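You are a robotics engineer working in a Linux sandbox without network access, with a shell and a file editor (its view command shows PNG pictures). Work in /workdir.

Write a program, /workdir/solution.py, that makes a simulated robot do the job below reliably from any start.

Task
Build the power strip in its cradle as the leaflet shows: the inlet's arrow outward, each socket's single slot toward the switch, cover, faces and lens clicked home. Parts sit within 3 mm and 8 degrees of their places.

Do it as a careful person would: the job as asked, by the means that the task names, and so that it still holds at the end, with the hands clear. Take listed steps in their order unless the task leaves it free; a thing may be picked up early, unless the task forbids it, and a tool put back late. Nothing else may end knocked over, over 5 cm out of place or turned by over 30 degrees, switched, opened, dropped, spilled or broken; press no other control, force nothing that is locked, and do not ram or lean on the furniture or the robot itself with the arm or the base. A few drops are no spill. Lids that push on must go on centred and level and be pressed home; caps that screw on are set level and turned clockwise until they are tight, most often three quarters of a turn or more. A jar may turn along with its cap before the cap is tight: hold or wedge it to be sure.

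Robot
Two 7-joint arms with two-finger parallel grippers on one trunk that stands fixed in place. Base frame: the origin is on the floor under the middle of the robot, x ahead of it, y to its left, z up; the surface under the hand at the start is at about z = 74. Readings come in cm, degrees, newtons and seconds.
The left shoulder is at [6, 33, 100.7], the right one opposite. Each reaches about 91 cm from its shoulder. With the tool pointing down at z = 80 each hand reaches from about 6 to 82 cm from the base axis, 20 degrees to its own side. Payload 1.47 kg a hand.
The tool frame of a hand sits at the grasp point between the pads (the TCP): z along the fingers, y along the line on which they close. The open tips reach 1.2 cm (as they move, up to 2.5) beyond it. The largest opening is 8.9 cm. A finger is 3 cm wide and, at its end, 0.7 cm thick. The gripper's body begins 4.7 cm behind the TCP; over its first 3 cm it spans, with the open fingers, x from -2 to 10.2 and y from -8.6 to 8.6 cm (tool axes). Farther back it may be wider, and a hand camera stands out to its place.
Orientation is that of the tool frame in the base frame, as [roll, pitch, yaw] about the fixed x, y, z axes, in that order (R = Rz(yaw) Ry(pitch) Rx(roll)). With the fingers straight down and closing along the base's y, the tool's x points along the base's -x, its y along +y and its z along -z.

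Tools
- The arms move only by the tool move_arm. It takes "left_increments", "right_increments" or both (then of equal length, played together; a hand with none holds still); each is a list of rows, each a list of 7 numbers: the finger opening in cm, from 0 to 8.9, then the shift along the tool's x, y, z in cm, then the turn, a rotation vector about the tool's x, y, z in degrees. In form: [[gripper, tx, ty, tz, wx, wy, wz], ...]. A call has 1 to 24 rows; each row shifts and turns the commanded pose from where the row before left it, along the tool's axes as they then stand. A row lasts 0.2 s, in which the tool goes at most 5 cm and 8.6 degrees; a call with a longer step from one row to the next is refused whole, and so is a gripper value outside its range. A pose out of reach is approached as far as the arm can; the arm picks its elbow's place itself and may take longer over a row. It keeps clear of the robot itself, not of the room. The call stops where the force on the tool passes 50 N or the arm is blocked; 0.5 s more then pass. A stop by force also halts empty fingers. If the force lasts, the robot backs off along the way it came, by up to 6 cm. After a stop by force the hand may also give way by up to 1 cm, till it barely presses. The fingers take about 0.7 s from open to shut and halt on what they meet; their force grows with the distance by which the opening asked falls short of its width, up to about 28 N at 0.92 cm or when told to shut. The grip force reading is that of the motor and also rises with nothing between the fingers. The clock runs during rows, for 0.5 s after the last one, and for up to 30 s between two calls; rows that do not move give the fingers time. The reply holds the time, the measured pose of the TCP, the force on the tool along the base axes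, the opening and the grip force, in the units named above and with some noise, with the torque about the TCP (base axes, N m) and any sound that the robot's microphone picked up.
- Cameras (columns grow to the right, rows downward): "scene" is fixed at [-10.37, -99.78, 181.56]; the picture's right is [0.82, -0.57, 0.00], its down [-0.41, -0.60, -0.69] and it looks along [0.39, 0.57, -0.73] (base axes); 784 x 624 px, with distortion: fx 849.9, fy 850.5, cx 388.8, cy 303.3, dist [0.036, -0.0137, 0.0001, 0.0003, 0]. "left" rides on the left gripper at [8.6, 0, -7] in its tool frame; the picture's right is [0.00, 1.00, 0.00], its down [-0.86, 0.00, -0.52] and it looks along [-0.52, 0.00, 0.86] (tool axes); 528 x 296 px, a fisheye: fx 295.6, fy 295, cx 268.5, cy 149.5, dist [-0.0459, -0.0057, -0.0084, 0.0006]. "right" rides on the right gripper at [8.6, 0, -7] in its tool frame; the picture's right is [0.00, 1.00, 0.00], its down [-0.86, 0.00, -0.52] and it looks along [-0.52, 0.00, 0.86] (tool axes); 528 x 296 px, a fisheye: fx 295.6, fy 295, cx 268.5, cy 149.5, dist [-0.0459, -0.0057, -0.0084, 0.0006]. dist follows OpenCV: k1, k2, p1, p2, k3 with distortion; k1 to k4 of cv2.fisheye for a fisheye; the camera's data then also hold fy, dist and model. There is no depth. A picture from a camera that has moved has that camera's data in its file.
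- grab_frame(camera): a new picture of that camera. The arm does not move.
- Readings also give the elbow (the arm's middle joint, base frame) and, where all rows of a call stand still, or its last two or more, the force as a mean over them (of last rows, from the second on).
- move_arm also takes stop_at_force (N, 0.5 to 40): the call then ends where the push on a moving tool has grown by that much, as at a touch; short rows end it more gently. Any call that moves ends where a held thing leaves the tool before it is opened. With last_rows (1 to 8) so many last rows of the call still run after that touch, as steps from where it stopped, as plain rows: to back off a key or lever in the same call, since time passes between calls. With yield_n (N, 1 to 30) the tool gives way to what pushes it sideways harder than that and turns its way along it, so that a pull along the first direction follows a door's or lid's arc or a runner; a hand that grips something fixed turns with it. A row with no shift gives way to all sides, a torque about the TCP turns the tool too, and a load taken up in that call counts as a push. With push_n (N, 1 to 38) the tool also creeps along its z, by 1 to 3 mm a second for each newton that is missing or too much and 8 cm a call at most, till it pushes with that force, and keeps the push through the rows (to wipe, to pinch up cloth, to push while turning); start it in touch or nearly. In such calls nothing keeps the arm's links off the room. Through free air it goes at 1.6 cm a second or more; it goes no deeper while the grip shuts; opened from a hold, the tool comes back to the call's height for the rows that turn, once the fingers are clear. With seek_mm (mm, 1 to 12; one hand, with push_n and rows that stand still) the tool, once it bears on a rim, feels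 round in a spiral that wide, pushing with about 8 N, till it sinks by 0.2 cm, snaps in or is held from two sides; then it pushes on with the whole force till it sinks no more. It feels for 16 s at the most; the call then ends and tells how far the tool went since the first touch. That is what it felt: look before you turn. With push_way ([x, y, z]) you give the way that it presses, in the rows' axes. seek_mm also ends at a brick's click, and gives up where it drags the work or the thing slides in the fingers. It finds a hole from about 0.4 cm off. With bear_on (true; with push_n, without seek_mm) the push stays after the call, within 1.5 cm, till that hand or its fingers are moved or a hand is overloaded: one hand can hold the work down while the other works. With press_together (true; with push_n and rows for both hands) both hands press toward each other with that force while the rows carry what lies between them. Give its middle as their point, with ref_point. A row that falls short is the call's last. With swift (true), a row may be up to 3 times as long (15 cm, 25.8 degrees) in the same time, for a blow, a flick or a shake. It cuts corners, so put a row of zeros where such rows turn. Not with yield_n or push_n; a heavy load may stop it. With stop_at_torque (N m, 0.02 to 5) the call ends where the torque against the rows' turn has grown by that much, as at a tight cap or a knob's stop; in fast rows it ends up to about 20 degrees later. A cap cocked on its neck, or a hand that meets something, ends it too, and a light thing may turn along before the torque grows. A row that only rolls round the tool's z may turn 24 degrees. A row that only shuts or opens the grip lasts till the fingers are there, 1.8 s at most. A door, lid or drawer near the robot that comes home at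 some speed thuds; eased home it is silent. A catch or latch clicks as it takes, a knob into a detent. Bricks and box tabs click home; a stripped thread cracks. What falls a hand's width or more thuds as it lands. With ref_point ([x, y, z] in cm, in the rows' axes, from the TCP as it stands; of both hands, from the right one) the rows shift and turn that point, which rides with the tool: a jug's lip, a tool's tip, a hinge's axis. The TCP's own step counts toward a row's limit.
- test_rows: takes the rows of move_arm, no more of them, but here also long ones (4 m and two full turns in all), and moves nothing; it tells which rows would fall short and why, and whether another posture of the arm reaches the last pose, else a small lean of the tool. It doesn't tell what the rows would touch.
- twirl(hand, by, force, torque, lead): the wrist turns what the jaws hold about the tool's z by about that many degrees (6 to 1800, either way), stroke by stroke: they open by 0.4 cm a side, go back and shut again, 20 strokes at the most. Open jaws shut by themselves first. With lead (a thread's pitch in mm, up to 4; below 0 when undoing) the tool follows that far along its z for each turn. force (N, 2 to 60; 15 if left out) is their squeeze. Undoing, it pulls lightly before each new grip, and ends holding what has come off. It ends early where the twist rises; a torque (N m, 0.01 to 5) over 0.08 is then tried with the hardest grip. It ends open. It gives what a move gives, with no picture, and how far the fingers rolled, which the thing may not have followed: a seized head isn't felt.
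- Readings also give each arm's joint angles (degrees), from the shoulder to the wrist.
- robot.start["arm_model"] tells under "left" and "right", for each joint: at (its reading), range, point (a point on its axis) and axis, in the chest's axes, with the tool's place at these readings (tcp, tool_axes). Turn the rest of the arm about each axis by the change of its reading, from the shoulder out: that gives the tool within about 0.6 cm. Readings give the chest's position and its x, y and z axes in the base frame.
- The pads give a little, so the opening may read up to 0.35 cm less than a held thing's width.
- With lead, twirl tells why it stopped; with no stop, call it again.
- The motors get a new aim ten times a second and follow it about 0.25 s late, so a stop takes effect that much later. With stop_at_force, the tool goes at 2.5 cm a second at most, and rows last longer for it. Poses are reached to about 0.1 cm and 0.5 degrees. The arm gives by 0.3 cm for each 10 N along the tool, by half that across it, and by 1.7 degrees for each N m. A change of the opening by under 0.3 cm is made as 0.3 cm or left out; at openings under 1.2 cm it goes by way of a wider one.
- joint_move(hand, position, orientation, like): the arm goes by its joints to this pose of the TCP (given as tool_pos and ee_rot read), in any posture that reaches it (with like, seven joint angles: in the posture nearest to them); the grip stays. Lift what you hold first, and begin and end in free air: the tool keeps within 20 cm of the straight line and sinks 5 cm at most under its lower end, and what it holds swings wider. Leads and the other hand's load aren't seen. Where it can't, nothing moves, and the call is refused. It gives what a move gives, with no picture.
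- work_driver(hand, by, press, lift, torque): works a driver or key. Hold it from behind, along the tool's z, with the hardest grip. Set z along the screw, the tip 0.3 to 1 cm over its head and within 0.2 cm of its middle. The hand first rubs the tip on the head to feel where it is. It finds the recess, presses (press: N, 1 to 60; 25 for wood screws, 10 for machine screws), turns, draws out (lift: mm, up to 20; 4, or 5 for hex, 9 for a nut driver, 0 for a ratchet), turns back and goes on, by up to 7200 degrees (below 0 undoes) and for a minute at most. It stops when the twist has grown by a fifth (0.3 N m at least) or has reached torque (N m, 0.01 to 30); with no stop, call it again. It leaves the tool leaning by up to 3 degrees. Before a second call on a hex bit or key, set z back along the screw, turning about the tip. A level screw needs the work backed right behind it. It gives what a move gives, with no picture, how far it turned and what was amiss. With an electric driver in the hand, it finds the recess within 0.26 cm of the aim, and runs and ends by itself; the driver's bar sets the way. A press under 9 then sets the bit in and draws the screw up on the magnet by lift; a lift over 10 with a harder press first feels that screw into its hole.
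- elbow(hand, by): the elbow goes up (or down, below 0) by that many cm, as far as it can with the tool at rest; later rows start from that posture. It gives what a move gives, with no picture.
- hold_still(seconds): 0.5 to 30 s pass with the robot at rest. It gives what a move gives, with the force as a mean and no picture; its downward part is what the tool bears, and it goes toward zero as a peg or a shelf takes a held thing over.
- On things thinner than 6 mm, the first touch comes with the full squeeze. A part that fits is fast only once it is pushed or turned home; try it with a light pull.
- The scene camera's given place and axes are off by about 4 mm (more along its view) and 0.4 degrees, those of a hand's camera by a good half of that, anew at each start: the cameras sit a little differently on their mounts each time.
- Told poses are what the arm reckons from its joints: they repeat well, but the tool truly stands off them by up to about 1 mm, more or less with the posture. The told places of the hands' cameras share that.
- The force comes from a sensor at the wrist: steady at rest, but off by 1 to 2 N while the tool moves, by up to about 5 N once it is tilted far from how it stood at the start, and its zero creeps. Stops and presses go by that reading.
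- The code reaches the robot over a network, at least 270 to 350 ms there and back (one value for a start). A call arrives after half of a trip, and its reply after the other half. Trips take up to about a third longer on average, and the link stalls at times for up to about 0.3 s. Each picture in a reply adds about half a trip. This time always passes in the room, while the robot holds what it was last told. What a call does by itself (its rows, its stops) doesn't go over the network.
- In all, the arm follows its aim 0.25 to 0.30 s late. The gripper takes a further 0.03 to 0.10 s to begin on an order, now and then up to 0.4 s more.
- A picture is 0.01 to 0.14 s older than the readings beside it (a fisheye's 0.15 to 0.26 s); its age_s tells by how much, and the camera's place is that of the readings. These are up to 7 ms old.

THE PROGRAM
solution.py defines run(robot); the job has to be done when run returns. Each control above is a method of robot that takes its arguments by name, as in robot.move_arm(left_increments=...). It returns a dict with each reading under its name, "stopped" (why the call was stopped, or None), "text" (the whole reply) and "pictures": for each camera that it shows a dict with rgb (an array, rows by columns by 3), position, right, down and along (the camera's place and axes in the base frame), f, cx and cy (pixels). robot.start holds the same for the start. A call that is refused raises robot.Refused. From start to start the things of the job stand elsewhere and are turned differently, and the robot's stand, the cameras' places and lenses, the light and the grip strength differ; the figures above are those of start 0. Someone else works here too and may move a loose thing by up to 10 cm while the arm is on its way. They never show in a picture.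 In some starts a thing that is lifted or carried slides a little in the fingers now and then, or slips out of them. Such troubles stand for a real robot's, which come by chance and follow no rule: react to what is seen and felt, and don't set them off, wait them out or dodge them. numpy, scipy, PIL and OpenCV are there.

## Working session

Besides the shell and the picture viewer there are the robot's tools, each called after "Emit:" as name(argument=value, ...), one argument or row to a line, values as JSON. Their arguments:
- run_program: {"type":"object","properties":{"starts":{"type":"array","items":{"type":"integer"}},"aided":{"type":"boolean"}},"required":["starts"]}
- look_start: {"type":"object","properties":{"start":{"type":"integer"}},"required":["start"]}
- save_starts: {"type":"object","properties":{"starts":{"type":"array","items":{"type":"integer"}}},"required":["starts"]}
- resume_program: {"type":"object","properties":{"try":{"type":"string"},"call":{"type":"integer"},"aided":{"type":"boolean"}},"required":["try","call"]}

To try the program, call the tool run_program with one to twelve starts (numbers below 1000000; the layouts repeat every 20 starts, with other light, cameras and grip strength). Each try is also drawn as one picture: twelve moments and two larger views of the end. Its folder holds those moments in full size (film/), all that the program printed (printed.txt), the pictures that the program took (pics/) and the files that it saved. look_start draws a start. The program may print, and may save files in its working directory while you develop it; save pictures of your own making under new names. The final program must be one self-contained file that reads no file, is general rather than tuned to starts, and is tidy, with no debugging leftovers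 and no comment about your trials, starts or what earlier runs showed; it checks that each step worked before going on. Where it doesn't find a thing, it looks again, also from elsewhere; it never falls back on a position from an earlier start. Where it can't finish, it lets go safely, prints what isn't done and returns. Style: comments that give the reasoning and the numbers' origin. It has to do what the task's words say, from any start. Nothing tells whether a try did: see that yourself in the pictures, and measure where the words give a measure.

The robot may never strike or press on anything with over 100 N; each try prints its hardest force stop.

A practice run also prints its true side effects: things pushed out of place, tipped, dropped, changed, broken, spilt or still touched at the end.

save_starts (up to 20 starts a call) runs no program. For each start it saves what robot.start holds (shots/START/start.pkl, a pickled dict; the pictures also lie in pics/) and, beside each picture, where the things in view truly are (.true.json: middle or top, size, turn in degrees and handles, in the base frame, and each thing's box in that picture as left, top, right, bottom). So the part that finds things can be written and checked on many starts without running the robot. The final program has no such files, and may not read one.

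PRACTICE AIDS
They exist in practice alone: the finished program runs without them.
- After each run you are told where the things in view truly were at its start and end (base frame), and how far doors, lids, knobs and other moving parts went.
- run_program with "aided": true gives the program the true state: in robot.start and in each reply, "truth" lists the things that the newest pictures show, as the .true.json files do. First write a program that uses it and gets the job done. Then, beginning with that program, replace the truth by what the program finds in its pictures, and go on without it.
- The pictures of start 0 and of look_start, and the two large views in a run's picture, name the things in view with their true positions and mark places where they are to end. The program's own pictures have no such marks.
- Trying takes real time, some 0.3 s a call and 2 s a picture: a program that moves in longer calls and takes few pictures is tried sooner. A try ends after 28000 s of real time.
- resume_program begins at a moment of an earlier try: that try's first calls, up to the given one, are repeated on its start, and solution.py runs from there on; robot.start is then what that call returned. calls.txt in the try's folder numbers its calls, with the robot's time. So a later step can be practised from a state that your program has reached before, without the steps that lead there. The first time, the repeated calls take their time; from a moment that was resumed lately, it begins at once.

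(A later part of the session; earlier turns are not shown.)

```bash
cd /workdir && ls -la runs/044_*/log.pkl | awk '{print $5,$9}' | tr '\n' ' '; python3 dev/w1.py 44; ls dev/cases | grep ^44 | tr '\n' ' '; DRAW=1 OMP_NUM_THREADS=1 python3 dev/w3.py 44_26_183
```

```text
66487573 runs/044_start20/log.pkl 75876821 runs/044_start21/log.pkl 63663405 runs/044_start23/log.pkl 78335709 runs/044_start25/log.pkl 94794442 runs/044_start26/log.pkl 68665771 runs/044_start28/log.pkl 66158899 runs/044_start29/log.pkl 58744963 runs/044_start31/log.pkl 67087639 runs/044_start33/log.pkl 60728082 runs/044_start34/log.pkl 103285068 runs/044_start36/log.pkl 106245701 runs/044_start38/log.pkl 44_20_666_face.pkl 44_21_104_shell.pkl 44_21_227_switch.pkl 44_21_671_face.pkl 44_23_190_switch.pkl 44_23_310_resistor.pkl 44_25_351_block.pkl 44_26_183_switch.pkl 44_26_279_switch.pkl 44_26_291_switch.pkl 44_26_436_switch.pkl 44_28_439_block.pkl 44_29_185_switch.pkl 44_29_303_resistor.pkl 44_34_502_shutter.pkl 44_36_260_block.pkl 44_36_345_block.pkl 44_38_190_switch.pkl 44_38_276_resistor.pkl 44_38_362_resistor.pkl 44_38_384_resistor.pkl 44_38_528_resistor.pkl 44:26:183 switch (-90.0, 104) | None err [-0.   0.  -0.1] yaw -94 tilt 107 sc 487 own 0.31 | next 288 err [-0.1 -0.5  0.1] yaw -94 tilt 73 23s
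```

View /tmp/a.png

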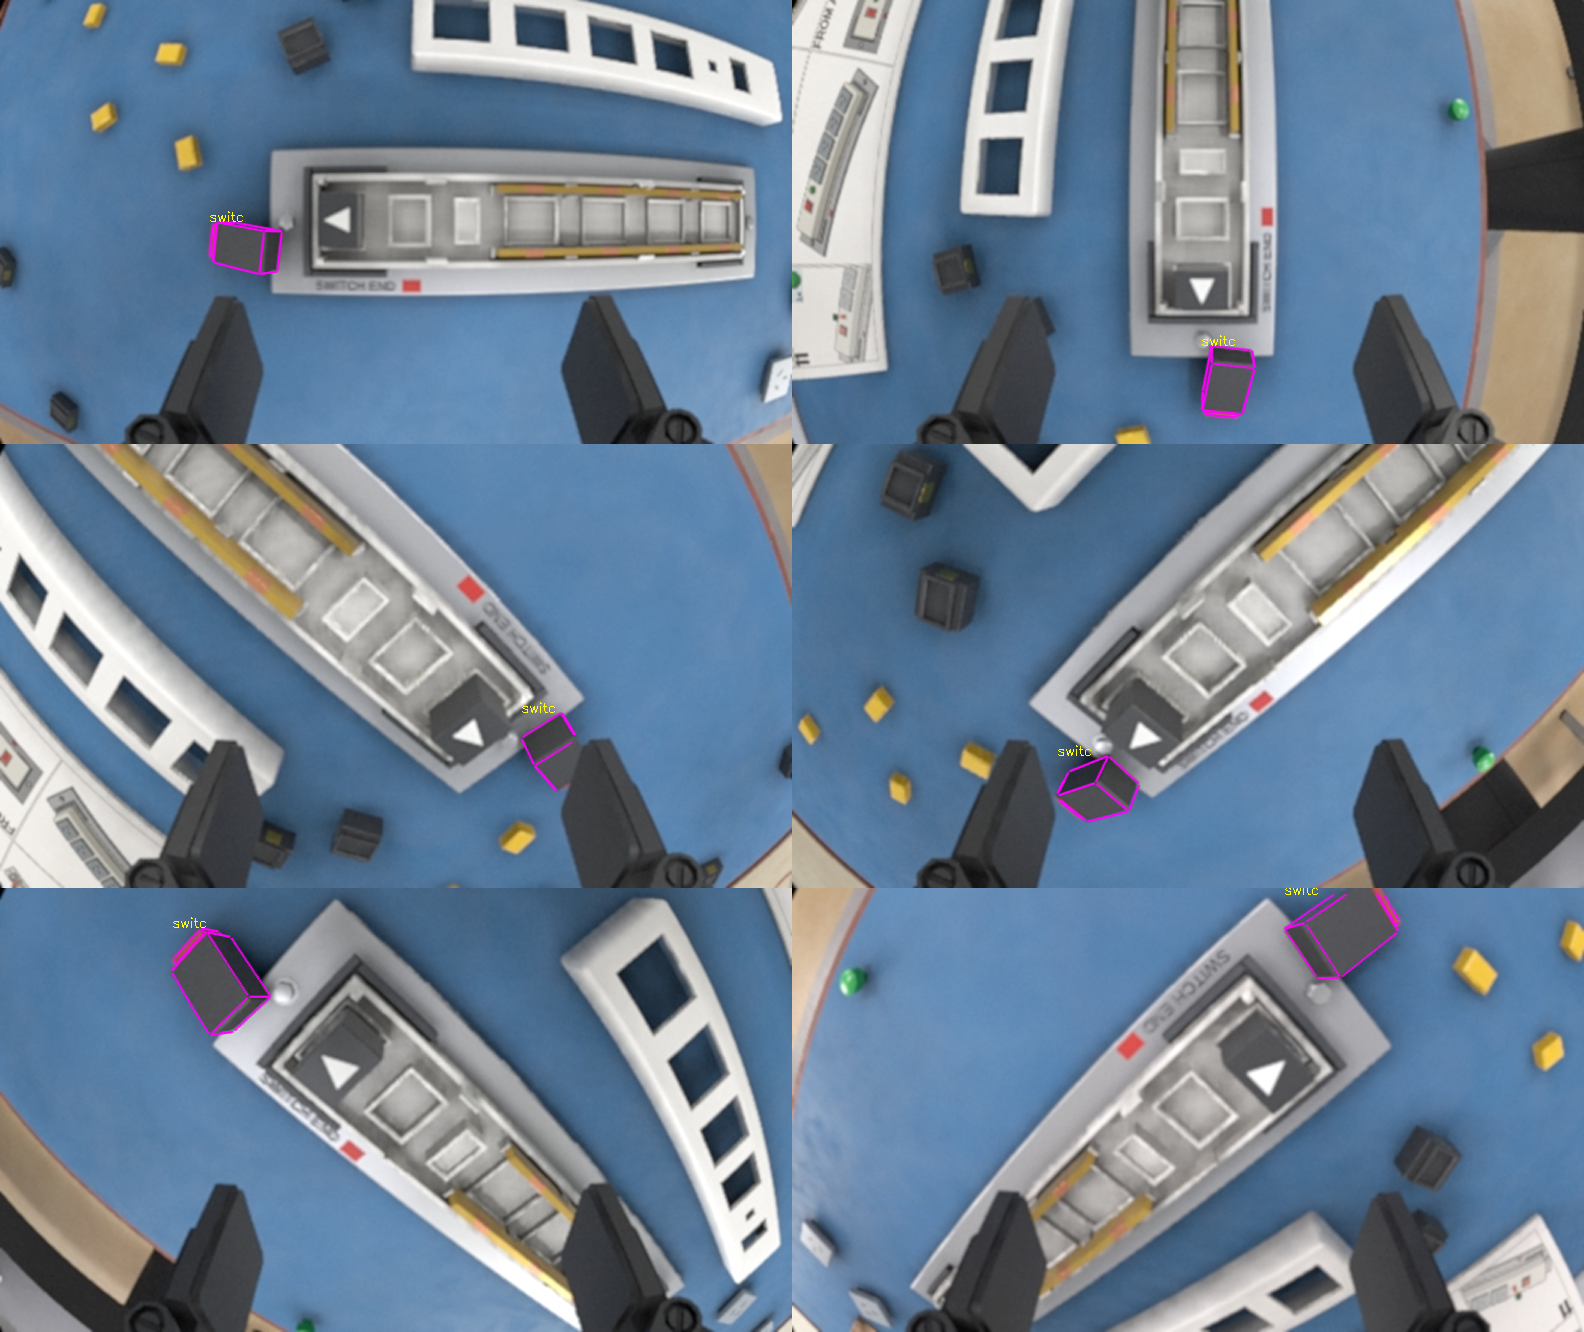

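```bash
cd /workdir && ./mk.sh final && wc -l solution.py src/* && grep -n "DEV\|dbg" solution.py | head; cat mk.sh; ls runs | tail -15
```

```text
2305 solution.py
  2305 solution.py
    70 src/a_base.py
   293 src/b_vision.py
   228 src/c_parts.py
   426 src/d_find.py
   204 src/e_arm.py
   192 src/f_bench.py
   261 src/g_hands.py
   233 src/h_plan.py
   441 src/i_job.py
  4653 total
#!/bin/bash
# dev build: mk.sh [extra python line]; final build: mk.sh final
cd /workdir
if [ "$1" = final ]; then cat src/*.py | grep -v '  #D$' | sed 's/#F //' > solution.py
else (cat src/*.py dev/hook.py; echo "DEV_STEPS=99"; echo "$1") > solution.py; fi
python3 -m py_compile solution.py && wc -l solution.py
041_start19
042_start7
043_start19
044_start20
044_start21
044_start23
044_start25
044_start26
044_start28
044_start29
044_start31
044_start33
044_start34
044_start36
044_start38
```

```bash
cd /workdir && cat src/d_find.py
```

```text
# --------------------------------------------------------------------------------------------------
# Finding things: their coloured outlines are tried on a picture that is laid out on the table top
# --------------------------------------------------------------------------------------------------

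def colour_classes(image):
    """One class for each pixel."""
    r, g, b = image.transpose(2, 0, 1)
    tests = [(b > 1.5 * r) & (b > 1.15 * g) & (b > 62), (r > 1.85 * g) & (r > 70), (g > 1.4 * r) & (g > 1.15 * b),
             (r > 1.45 * b) & (g > 1.15 * b), image.max(2) < 88]
    labels = np.select(tests, [TABLE, RED, GREEN, AMBER, DARK], LIGHT).astype(np.uint8)
    fringe = (labels == LIGHT) & grown(labels == TABLE, 2)  # a strong colour blurred into the blue looks grey
    for colour in (RED, GREEN, AMBER):
        labels[fringe & grown(labels == colour, 1)] = colour
    return labels


def grown(mask, pixels):
    size = 2 * int(round(pixels)) + 1
    return cv2.dilate(mask.astype(np.uint8), cv2.getStructuringElement(cv2.MORPH_ELLIPSE, (size, size))) > 0


NO_EDGE = 0.2  # support under this speaks against an edge
Brass = collections.namedtuple("Brass", "share slide")
Match = collections.namedtuple("Match", "gain share table in_view free thing")


class TopView:
    """A view's colour classes as a camera in its place would see them looking straight down.

    Columns go along the base's x, rows along its y; 0 stands for what the picture does not show.
    """
    HALF, FOCAL = 330, 220.0  # pixels; sight lines flatter than 34 degrees are left out

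    def __init__(self, view, level, outline=None):
        self.view, self.level, self.eye = view, level, view.pose[:3, 3]
        self.scale = self.FOCAL / (self.eye[2] - level)  # pixels to the cm on the table
        labels = colour_classes(view.balanced)
        for solid in view.fingers.solids:
            corners = view.project(apply(view.tool, solid)).astype(np.int32)
            cv2.fillConvexPoly(labels, cv2.convexHull(corners), 0)
        labels[grown(labels == 0, 4)] = 0
        grid = np.dstack(np.meshgrid(*[np.arange(2 * self.HALF)] * 2))
        uv = view.project(self.on_table(grid)).astype(np.float32)
        self.labels = cv2.remap(labels, uv, None, cv2.INTER_NEAREST)
        if outline is not None:  # beyond it, the floor and the table's wooden rim have colours of the kit
            inside = np.zeros(self.labels.shape, np.uint8)
            cv2.fillConvexPoly(inside, self.cast(np.insert(outline, 2, level, axis=1)).astype(np.int32), 1)
            self.labels[(inside == 0) & (self.labels & (LIGHT | DARK | AMBER) > 0)] = TAKEN

    def on_table(self, pixels):
        xy = (np.asarray(pixels) - self.HALF) / self.scale + self.eye[:2]
        return np.concatenate([xy, np.full_like(xy[..., :1], self.level)], -1)

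    def cast(self, points):
        d = points - self.eye
        return d[..., :2] / np.maximum(-d[..., 2:], 1.0) * self.FOCAL + self.HALF

    def paint(self, thing, step=1, margin=0):
        """The thing's colours as they should show, at every step-th pixel, and where that patch begins."""
        solids = [apply(thing.pose, corners) for corners, _ in thing.kind.paint]
        shadows = [self.cast(s) for s in solids]
        low = np.floor(np.vstack(shadows).min(0)).astype(int) - margin * step
        size = ((np.vstack(shadows).max(0) - low) // step).astype(int) + margin + 2
        fine = np.zeros(3 * size[::-1], np.uint8)
        eye = apply(inv(thing.pose), self.eye)
        for n, ((corners, colour), shadow) in enumerate(zip(thing.kind.paint, shadows)):
            behind = n > 0 and hidden(thing.kind.shape.planes[:1], eye, corners.mean(0)[None])[0]
            layer = np.zeros_like(fine)
            cv2.fillConvexPoly(layer, cv2.convexHull(((shadow - low) * 48 / step + 16).astype(np.int32)), 1, shift=4)
            fine[(layer > 0) & ((fine == 0) | (not behind))] = colour
        return fine[1::3, 1::3], low

    def covers(self, thing):
        return norm(thing.middle - self.eye) < 2.2 * (self.eye[2] - self.level) + thing.kind.length / 2

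    def take(self, thing):
        """Mark the thing's pixels as accounted for."""
        if self.covers(thing):
            patch, low = self.paint(thing, margin=8)
            rows, columns = np.nonzero(grown(patch > 0, min(8, 1 + 0.25 * self.scale)))
            rows, columns = (np.clip(a, 0, 2 * self.HALF - 1) for a in (rows + low[1], columns + low[0]))
            self.labels[rows, columns] = np.where(self.labels[rows, columns] > TABLE, TAKEN, self.labels[rows, columns])

    def match(self, thing, radius=0.0, detail=6.0):
        """Slide the thing by up to radius to where its colours fit best, at about detail pixels to the cm.

        gain is the cm2 of the right colour less those of a wrong one, and share that as a part of its
        outline. in_view is the part of it that the picture covers; table is the part of that, and free the
        part of its rim, where the table shows.
        """
        step = max(1, int(round(self.scale / detail)))
        rim = 1 + int(0.4 * self.scale / step + thing.kind.length / 25)
        patch, low = self.paint(thing, step, rim + 3)
        slack = int(np.ceil(radius * self.scale / step))
        window = np.c_[step * np.eye(2), low - slack * step], [n + 2 * slack for n in patch.shape[::-1]]
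        seen = cv2.warpAffine(self.labels, *window, flags=cv2.INTER_NEAREST | cv2.WARP_INVERSE_MAP)
        known = (seen > 0) & (seen != TAKEN)

        def tally(values, mask):
            return cv2.matchTemplate(values.astype(np.float32), mask.astype(np.float32), cv2.TM_CCORR)

        # Colour that goes on past the outline counts against the thing; its marks count double.
        ring, main = grown(patch > 0, rim) & (patch == 0), thing.kind.paint[0][1]
        gain = -0.5 * tally(known & (seen != TABLE), ring)
        for colour in {colour for _, colour in thing.kind.paint}:
            weight = 1 if colour & (main | TABLE) else 2
            gain += weight * tally(known * np.where(seen & colour > 0, 1, -1), patch == colour)
        row, column = np.unravel_index(gain.argmax(), gain.shape)
        there = seen[row:row + patch.shape[0], column:column + patch.shape[1]]
        per_cm = self.FOCAL / (self.eye[2] - thing.middle[2]) / step
        pose = shift((column - slack) / per_cm, (row - slack) / per_cm) @ thing.pose
        area = max(((patch > 0) & (there != TAKEN)).sum(), 0.5 * (patch > 0).sum(), 1)
        beyond = there[grown(patch > 0, rim + 2) & ~ring & (patch == 0)]
        body, outline = there[(patch > 0) & (patch & TABLE == 0)], (patch > 0) | ring
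        return Match(gain=gain[row, column] / per_cm ** 2, share=gain[row, column] / area,
                     table=(body == TABLE).sum() / max((body > 0).sum(), 1),
                     in_view=(there[outline] > 0).sum() / max(outline.sum(), 1),
                     free=np.isin(beyond[beyond > 0], (TABLE, TAKEN)).sum() / max((beyond > 0).sum(), 1),
                     thing=Thing(thing.kind, pose, norm(thing.middle - self.eye)))

    def best_match(self, kind, pixel):
        """The best of all turns of a thing of that kind near the pixel: coarsely first, then finely."""
        spot = self.on_table(pixel)
        spot += (self.eye - spot) * kind.middle[2] / (self.eye[2] - self.level)
        thing = Thing(kind, shift(spot[0], spot[1], self.level))
        if kind.long:  # for each round: the turns to try, the cm to slide, the pixels to the cm
            rounds = [(range(0, 180, 6), 9.0, 1.7), ((0, 180), 7.0, 4.0), (range(-4, 5, 2), 0.6, 4.0)]
        else:
            rounds = [(range(0, 180, 20), 2.5, 4.0), ((0, 180), 0.6, 4.0), (np.arange(-2, 3) * 20 / 3, 0.6, 7.0)]
        for turns, slide, detail in rounds:
            turned = [Thing(kind, thing.moved([0, 0, 0, 0, 0, a])) for a in turns]
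            best = max((self.match(t, slide, detail * max(1, 3.5 / kind.length)) for t in turned), key=lambda m: m.gain)
            thing = best.thing
            if best.share < 0.2 or best.free < 0.3:
                break
        return best

    def seeds(self, kinds):
        """Places on the table where a colour is not accounted for, with the kinds that could be there."""
        found = []
        for colour in (LIGHT, DARK, AMBER, RED, GREEN):
            blobs = cv2.morphologyEx((self.labels == colour).astype(np.uint8), cv2.MORPH_OPEN, np.ones((2, 2)))
            count, number, stats, _ = cv2.connectedComponentsWithStats(blobs)
            areas = stats[:, cv2.CC_STAT_AREA] / self.scale ** 2
            for n in np.flatnonzero(areas[1:] > 0.7) + 1:
                pixels = np.argwhere(number == n)[:, ::-1]
                fits = [k for k in kinds if k.telltale & colour and (areas[n] > 4 if k.long else areas[n] < 70)]
                for group, cell in (([k for k in fits if k.long], 14.0), ([k for k in fits if k.small], 6.0)):
                    # A large patch may be several things that touch, so it is tried piece by piece.
                    pieces = np.ceil((np.ptp(pixels, axis=0) + 1) / (cell * self.scale))
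                    index = ((pixels - pixels.min(0)) * pieces // (np.ptp(pixels, axis=0) + 1)) @ (1, 100)
                    for i in np.unique(index) if group else ():
                        found.append((areas[n] + 1e4 * (cell > 9), colour, pixels[index == i], group))
        return [f[1:] for f in sorted(found, key=lambda f: -f[0])]

    def find(self, kinds):
        """The things of these kinds that lie wholly in view and are not yet accounted for."""
        things = []
        for colour, pixels, group in self.seeds(kinds):
            pixels = pixels[self.labels[pixels[:, 1], pixels[:, 0]] == colour]
            if len(pixels) < 0.7 * self.scale ** 2:
                continue
            matches = [self.best_match(kind, pixels.mean(0)) for kind in group]
            matches = sorted((m for m in matches if min(m.share, m.free) > 0.3), key=lambda m: -m.gain)
            long = group[0].long
            for match in matches[:1 + long]:  # shell and cover have the same outline
                least = (0.6, 0.92, 0.75) if long else (0.3, 0.98, 0.55)
                if all(np.greater((match.share, match.in_view, match.free), least)):
                    thing = sharpened([match.thing], [self.view])
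                    edges = edge_support(self.view, thing)
                    dbg_find(self.view, thing, match, edges)  #D
                    # The less sure the colours are, the more of the edges have to be there.
                    if len(edges) > 12 and edges.mean() > max(0.35, (1.3 if long else 1.0) - match.share):
                        things.append(thing)
                        self.take(thing)
                        break
        return things


def fit_thing(thing, view, slack=0.35, height=0.0):
    """The thing moved so that its edges lie on the picture's: its ends by about slack, and height in z."""
    yaw, tilt = np.minimum(8.0, np.degrees(1.4 * np.array([slack, height]) / thing.kind.length))
    back = inv(view.pose)
    x, _ = fit_edges([(view, thing.kind.shape, lambda x: back @ thing.moved(x))],
                     np.maximum([slack, slack, height, tilt, tilt, yaw], 1e-4))
    fitted = Thing(thing.kind, thing.moved(x), thing.seen_from)
    # Long edges say nothing of where a thing is along them, and the marks on shell, cover and rail repeat.
    if thing.kind in (SHELL, COVER):
        return best_slide(fitted, view, 2.1 * PITCH)
    if thing.kind in (CRADLE, RACK) and cross_support(view, fitted)[1] < 0.55:
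        return best_slide(fitted, view, PITCH / 2)
    if thing.kind.part is RAIL:
        fitted.pose = fitted.pose @ shift(brass(view, fitted).slide)
    return fitted


def best_slide(thing, view, reach):
    """The thing slid along itself by up to reach, if the edges across it speak clearly for that."""
    pixel = norm(thing.middle - view.pose[:3, 3]) / view.data["f"]
    slid = [Thing(thing.kind, thing.pose @ shift(by), thing.seen_from) for by in np.arange(-reach, reach, pixel)]
    return max(slid + [thing], key=lambda t: cross_support(view, t)[0] + 1.5 * (t is thing))


def cross_support(view, thing):
    """For the edges across a long thing: what they speak for it in all, and their mean support."""
    index, _, uv, normal = seen_edges(view, thing.kind.shape, inv(view.pose) @ thing.pose)
    across = np.abs(thing.kind.shape.tangents[index, 0]) < 0.5
    points = support(view, uv[across], normal[across])
    return (points - NO_EDGE).sum(), points.sum() / max(len(points), 1)


def brass(view, rail):
    """How yellow a rail's top is in the picture (-1 to 1), and the slide along it that would make it yellower.

    By edges alone, its end may pass for one of its copper bands, and a wall of the shell for the whole rail.
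    """
    top = apply(rail.pose, [[(mm / 10, y, rail.kind.size[2]) for mm in range(-160, 161)] for y in (0, -0.4, 0.4)])
    uv = view.project(top)
    red, _, blue = sample(view.balanced, uv).transpose(2, 0, 1)
    seen = view.within(uv[0]) & ~view.screened(top[0]) & (red[0] + blue[0] > 110)  # what is dark tells nothing
    yellow = np.clip((red - blue).max(0) / 25 - 1, -1, 1) * seen  # 90 grey levels on brass, about 40 where it gleams
    slides, sums = np.arange(-60, 61) / 10, np.convolve(yellow, np.ones(201), "valid")
    shares = sums / np.convolve(seen, np.ones(201), "valid").clip(1)
    best = np.argmax(sums - 2 * np.abs(slides) + 3 * (slides == 0))  # the edges are surer of the last 0.4 cm
    return Brass(shares[60], slides[best] * (shares[best] > 0.7))


def edge_support(view, thing):
    return support(view, *seen_edges(view, thing.kind.shape, inv(view.pose) @ thing.pose)[2:])


def shows(view, thing):
    """Whether the picture has the thing's edges: a true fit scores 0.5 to 0.9, a false one under 0.3.

    A contact block is black on black within its outline, and scores less in the hand's shadow.
    """
    if thing.kind.part is RAIL and brass(view, thing).share <= 0:
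        return False
    if thing.kind is INLET:  # much the same box however it lies, but for its arrow, which is 3 times as bright
        spots = apply(thing.pose, [ARROW.mean(0), (-0.5, 0.8, 3.0)])
        arrow, beside = sample(view.balanced, view.project(spots)).mean(1)
        if arrow < 1.6 * beside and not view.screened(spots).any():
            return False
    points = edge_support(view, thing)
    return len(points) > 12 and points.mean() > (0.28 if thing.kind.part is BLOCK else 0.38)


def sharpened(things, views):
    """The likeliest of the things in its likeliest turn, fitted to the first view.

    Outlines hardly tell turns and ways to lie apart, but pockets, holes, slots, bevels and the arrow do.
    Pictures from several sides are taken close by, where a true edge is plain and more is asked of it.
    """
    tries, least = [], NO_EDGE if len(views) == 1 else 0.5
    for thing in things:
        for angle in range(0, 360 // thing.kind.turns, 180 if thing.kind.long else 90):
            first = fit_thing(Thing(thing.kind, thing.moved([0, 0, 0, 0, 0, angle]), thing.seen_from), views[0])
            fits = [first] + [fit_thing(first, view) for view in views[1:]]
            tries.append((sum((edge_support(*pair) - least).sum() for pair in zip(views, fits)), first))
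    dbg_tries(tries, views)  #D
    return max(tries, key=lambda pair: pair[0])[1]


# --------------------------------------------------------------------------------------------------
# Finding a part that has fallen on other things, where it may lie at any height and tilt
# --------------------------------------------------------------------------------------------------

DRAWS = 20000  # poses to begin a search with


def colour_mask(view, part):
    """The pixels that could belong to the part, with the marks on it closed over."""
    mask = colour_classes(view.balanced) & (part.paint[0][1] | part.telltale) > 0
    if part is FACE:  # bluer and darker than the cover
        red, _, blue = view.balanced.transpose(2, 0, 1)
        mask &= (blue > 1.045 * red) & (blue < 205)
    _, number, stats, _ = cv2.connectedComponentsWithStats((~mask).astype(np.uint8))
    mask |= stats[number, cv2.CC_STAT_AREA] < (850 if part is INLET else 300)  # pixels; its grey socket covers 750
    return (~grown(~grown(mask, 2), 2)).astype(np.float32)


def leeway(part):
    """Shifts along and turns about the part's own axes that change its picture about equally."""
    return np.array([4, 1, 1, 25, 3, 4] if part.long else [1, 1, 1, 36, 36, 36], float)


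def many_poses(places, rotations):
    poses = np.tile(np.eye(4), (len(places), 1, 1))
    poses[:, :3, :3], poses[:, :3, 3] = rotations.as_matrix(), places
    return poses


def improved(poses, merit, spread):
    """Unlike poses, the best first, got from the best of many drawn at random by ever smaller random steps."""
    random = np.random.default_rng(0)
    for keep, scatter, rounds in ((1500, 0.4, 8), (500, 0.25, 22), (200, 0.1, 35)):
        score = merit(poses, scatter)
        best = np.argsort(-score)[:keep]
        poses, score = poses[best], score[best]
        for _ in range(rounds):
            x = random.laplace(0, scatter * spread, (keep, 6))
            near = poses @ many_poses(x[:, :3], Rotation.from_rotvec(x[:, 3:], degrees=True))
            better = merit(near, scatter)
            poses, score = np.where((better > score)[:, None, None], near, poses), np.maximum(better, score)
    unlike = []
    for T in poses[np.argsort(-score)]:
        if all(norm((T - U)[:3, 3]) > 0.6 or np.abs(np.diag(inv(T) @ U)).min() < 0.95 for U in unlike):
            unlike.append(T)
    return unlike


def poses_by_colour(part, views, centre, things):
    """Where a small part's box may be: in space that has its colour from every side and that no known thing fills."""
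    cell, cells = 0.2, (120, 120, 50)
    corner = centre - (12, 12, 0.6)
    grid = corner + cell * np.indices(cells).reshape(3, -1).T
    pixels = [view.project(grid) for view in views]
    seen = [view.within(uv) for view, uv in zip(views, pixels)]
    votes = sum(within * sample(colour_mask(view, part), uv) for view, uv, within in zip(views, pixels, seen))
    coloured = (votes / np.maximum(sum(seen), len(views) - 1)) ** 3
    filled = grid[:, 2] < centre[2]
    for thing in things:
        filled |= thing.kind.shape.distances(apply(inv(thing.pose), grid), 0.1) < 0
    inside, outside = (ndimage.gaussian_filter(np.where(filled, v, coloured).reshape(cells), 0.7) for v in (-0.5, 0))
    random = np.random.default_rng(0)
    skin = random.uniform(-1, 1, (60, 3))
    skin /= np.abs(skin).max(1, keepdims=True)
    layers = ((inside, part.size / 4, 0.3), (inside, part.size / 2 - 0.2, 1.0), (outside, part.size / 2 + 0.3, -0.6))

    def merit(poses, _):
        middles, back = poses[:, None, :3, 3] - corner, poses[:, :3, :3].transpose(0, 2, 1)
        return sum(weight * ndimage.map_coordinates(field, (middles + skin * half @ back).T / cell, order=0)
                   for field, half, weight in layers).mean(0)

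    core = ndimage.uniform_filter(inside, int(part.size.min() / cell)).ravel().clip(1e-3) ** 6
    drawn = many_poses(random.choice(grid, DRAWS, p=core / core.sum()), Rotation.random(DRAWS, 0))
    return improved(drawn, merit, leeway(part))[:20]


def edge_field(view, part, things):
    """For each pixel: its edge, as a vector at twice the edge's angle, and whether the part's colour is near.

    Edges that the known things account for count a quarter.
    """
    down, right = np.gradient(view.image, axis=(0, 1))
    edge = -((right + 1j * down) ** 2).sum(-1)
    slope = np.sqrt(np.abs(edge)) + 1e-3
    ridge = (slope / ndimage.maximum_filter(slope, 3)) ** 4
    coloured, known = grown(colour_classes(view.balanced) & part.telltale, 2), np.zeros(slope.shape, bool)
    known[tuple(known_edges(view, things).round().astype(int).T[::-1])] = True
    shading = ndimage.grey_opening(slope, 6)
    edge *= clearness(slope - shading) * ridge * coloured * np.where(grown(known, 2), 0.25, 1) / slope ** 2
    return np.dstack([edge.real, edge.imag, coloured]).astype(np.float32)


def poses_by_edges(part, views, centre, things):
    """Where a long part's box may be. Shell, cover and the cradle's sheen are all white, so edges have to tell."""
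    random, shape = np.random.default_rng(0), part.shape
    index = random.choice(len(shape.points), 80, replace=False)
    points, sides = shape.points[index] - part.middle, np.array([shape.side1[index], shape.side2[index]])
    dashes = np.array([points, points + 0.1 * shape.tangents[index]])[:, None]
    fields = [edge_field(view, part, things) for view in views]

    def merit(poses, scatter):
        placed, blur = poses[:, None, :3, 3] + dashes @ poses[:, :3, :3].transpose(0, 2, 1), 10 * scatter
        total = np.minimum(0, placed[0, ..., 2].min(1) - centre[2] + 0.2)  # nothing lies under the table top
        for view, field in zip(views, fields):
            uv, eyes = view.project(placed), (inv(poses) @ view.pose)[:, :3, 3]
            facing = (sides @ eyes.T > (sides * points).sum(-1, keepdims=True)).any(0).T & view.within(uv[0])
            way, there = (uv[1] - uv[0]) @ (1, 1j), sample(cv2.GaussianBlur(field, (0, 0), blur), uv[0])
            along = np.minimum(1.5 * blur * (there @ (1, 1j, 0) * way.conj() / way).real, 1)
            total += ((along - 0.15 - 0.3 * (1 - there[..., 2])) * facing).mean(1) / len(views)
        return total

    angles = random.uniform(-1, 1, (DRAWS, 3)) * (180 if part.toppled else 35, 6, 180)
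    places = centre + np.c_[random.normal(0, 7, (DRAWS, 2)), part.size.min() / 2 + random.exponential(1.5, DRAWS)]
    return improved(many_poses(places, Rotation.from_euler("xyz", angles, degrees=True)), merit, 1.3 * leeway(part))[:6]


def fit_freely(thing, views, slack=0.25):
    """The thing shifted and tilted every way to lie on the edges in all the views, and what they speak for it."""
    middle = shift(*thing.kind.middle)

    def moved(x):
        return thing.pose @ middle @ twist(x) @ inv(middle)

    terms = [(view, thing.kind.shape, lambda x, back=inv(view.pose): back @ moved(x)) for view in views]
    fitted = Thing(thing.kind, moved(fit_edges(terms, slack * leeway(thing.kind))[0]))
    return fitted, sum((edge_support(view, fitted) - 0.3).sum() for view in views)


def known_edges(view, things):
    return np.vstack([seen_edges(view, t.kind.shape, inv(view.pose) @ t.pose)[2] for t in things])


def own_support(thing, views, others):
    """The mean support of the thing's edges, but for those that lie on edges of the other things."""
    points = []
    for view in views:
        _, _, uv, normal = seen_edges(view, thing.kind.shape, inv(view.pose) @ thing.pose)
        own = norm(uv[:, None] - known_edges(view, others), axis=2).min(1, initial=9) > 2
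        points.extend(support(view, uv[own], normal[own]))
    return sum(points) / max(len(points), 100)


def find_stray(part, views, centre, things):
    """The part anywhere within some 12 cm of a point on the table, or None."""
    views = [view.behind(things) for view in views]
    flips = [turn(), turn(x=180), turn(y=180), turn(z=180)][:2 if part.turns > 1 else 4]
    fits = [fit_freely(Thing(part, T @ flip @ shift(*-part.middle)), views)
            for T in (poses_by_edges if part.long else poses_by_colour)(part, views, centre, things) for flip in flips]
    fits += [fit_freely(thing, views, 0.4) for thing, _ in sorted(fits, key=lambda fit: -fit[1])[:5]]
    if part is not COVER:  # which is hollow
        fits = [fit for fit in fits if all(gap(t.kind.shape, t.pose, part.shape, fit[0].pose) > -0.3 for t in things)]
    best, _ = max(fits, key=lambda fit: fit[1], default=(None, 0))
    dbg("stray", best and (best.middle, np.degrees(np.arccos(best.pose[2, 2])), _, [own_support(best, views, things)]))  #D
    # A part that is there scores 0.45 to 0.8 (a long one about 0.7), a chance fit up to 0.4 (0.46).
    if best is None or own_support(best, views, things) < (0.52 if part.long else 0.44):
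        return None
    if part.small:
        return best.as_stray()
    best = best.as_tilted()
    flat = Thing(best.kind, shift(*best.pose[:2, 3], centre[2]) @ turn(z=heading(best.pose)))
    return flat if flat.apart(best) < 0.35 else best  # nothing that it could lean on is so thin
```

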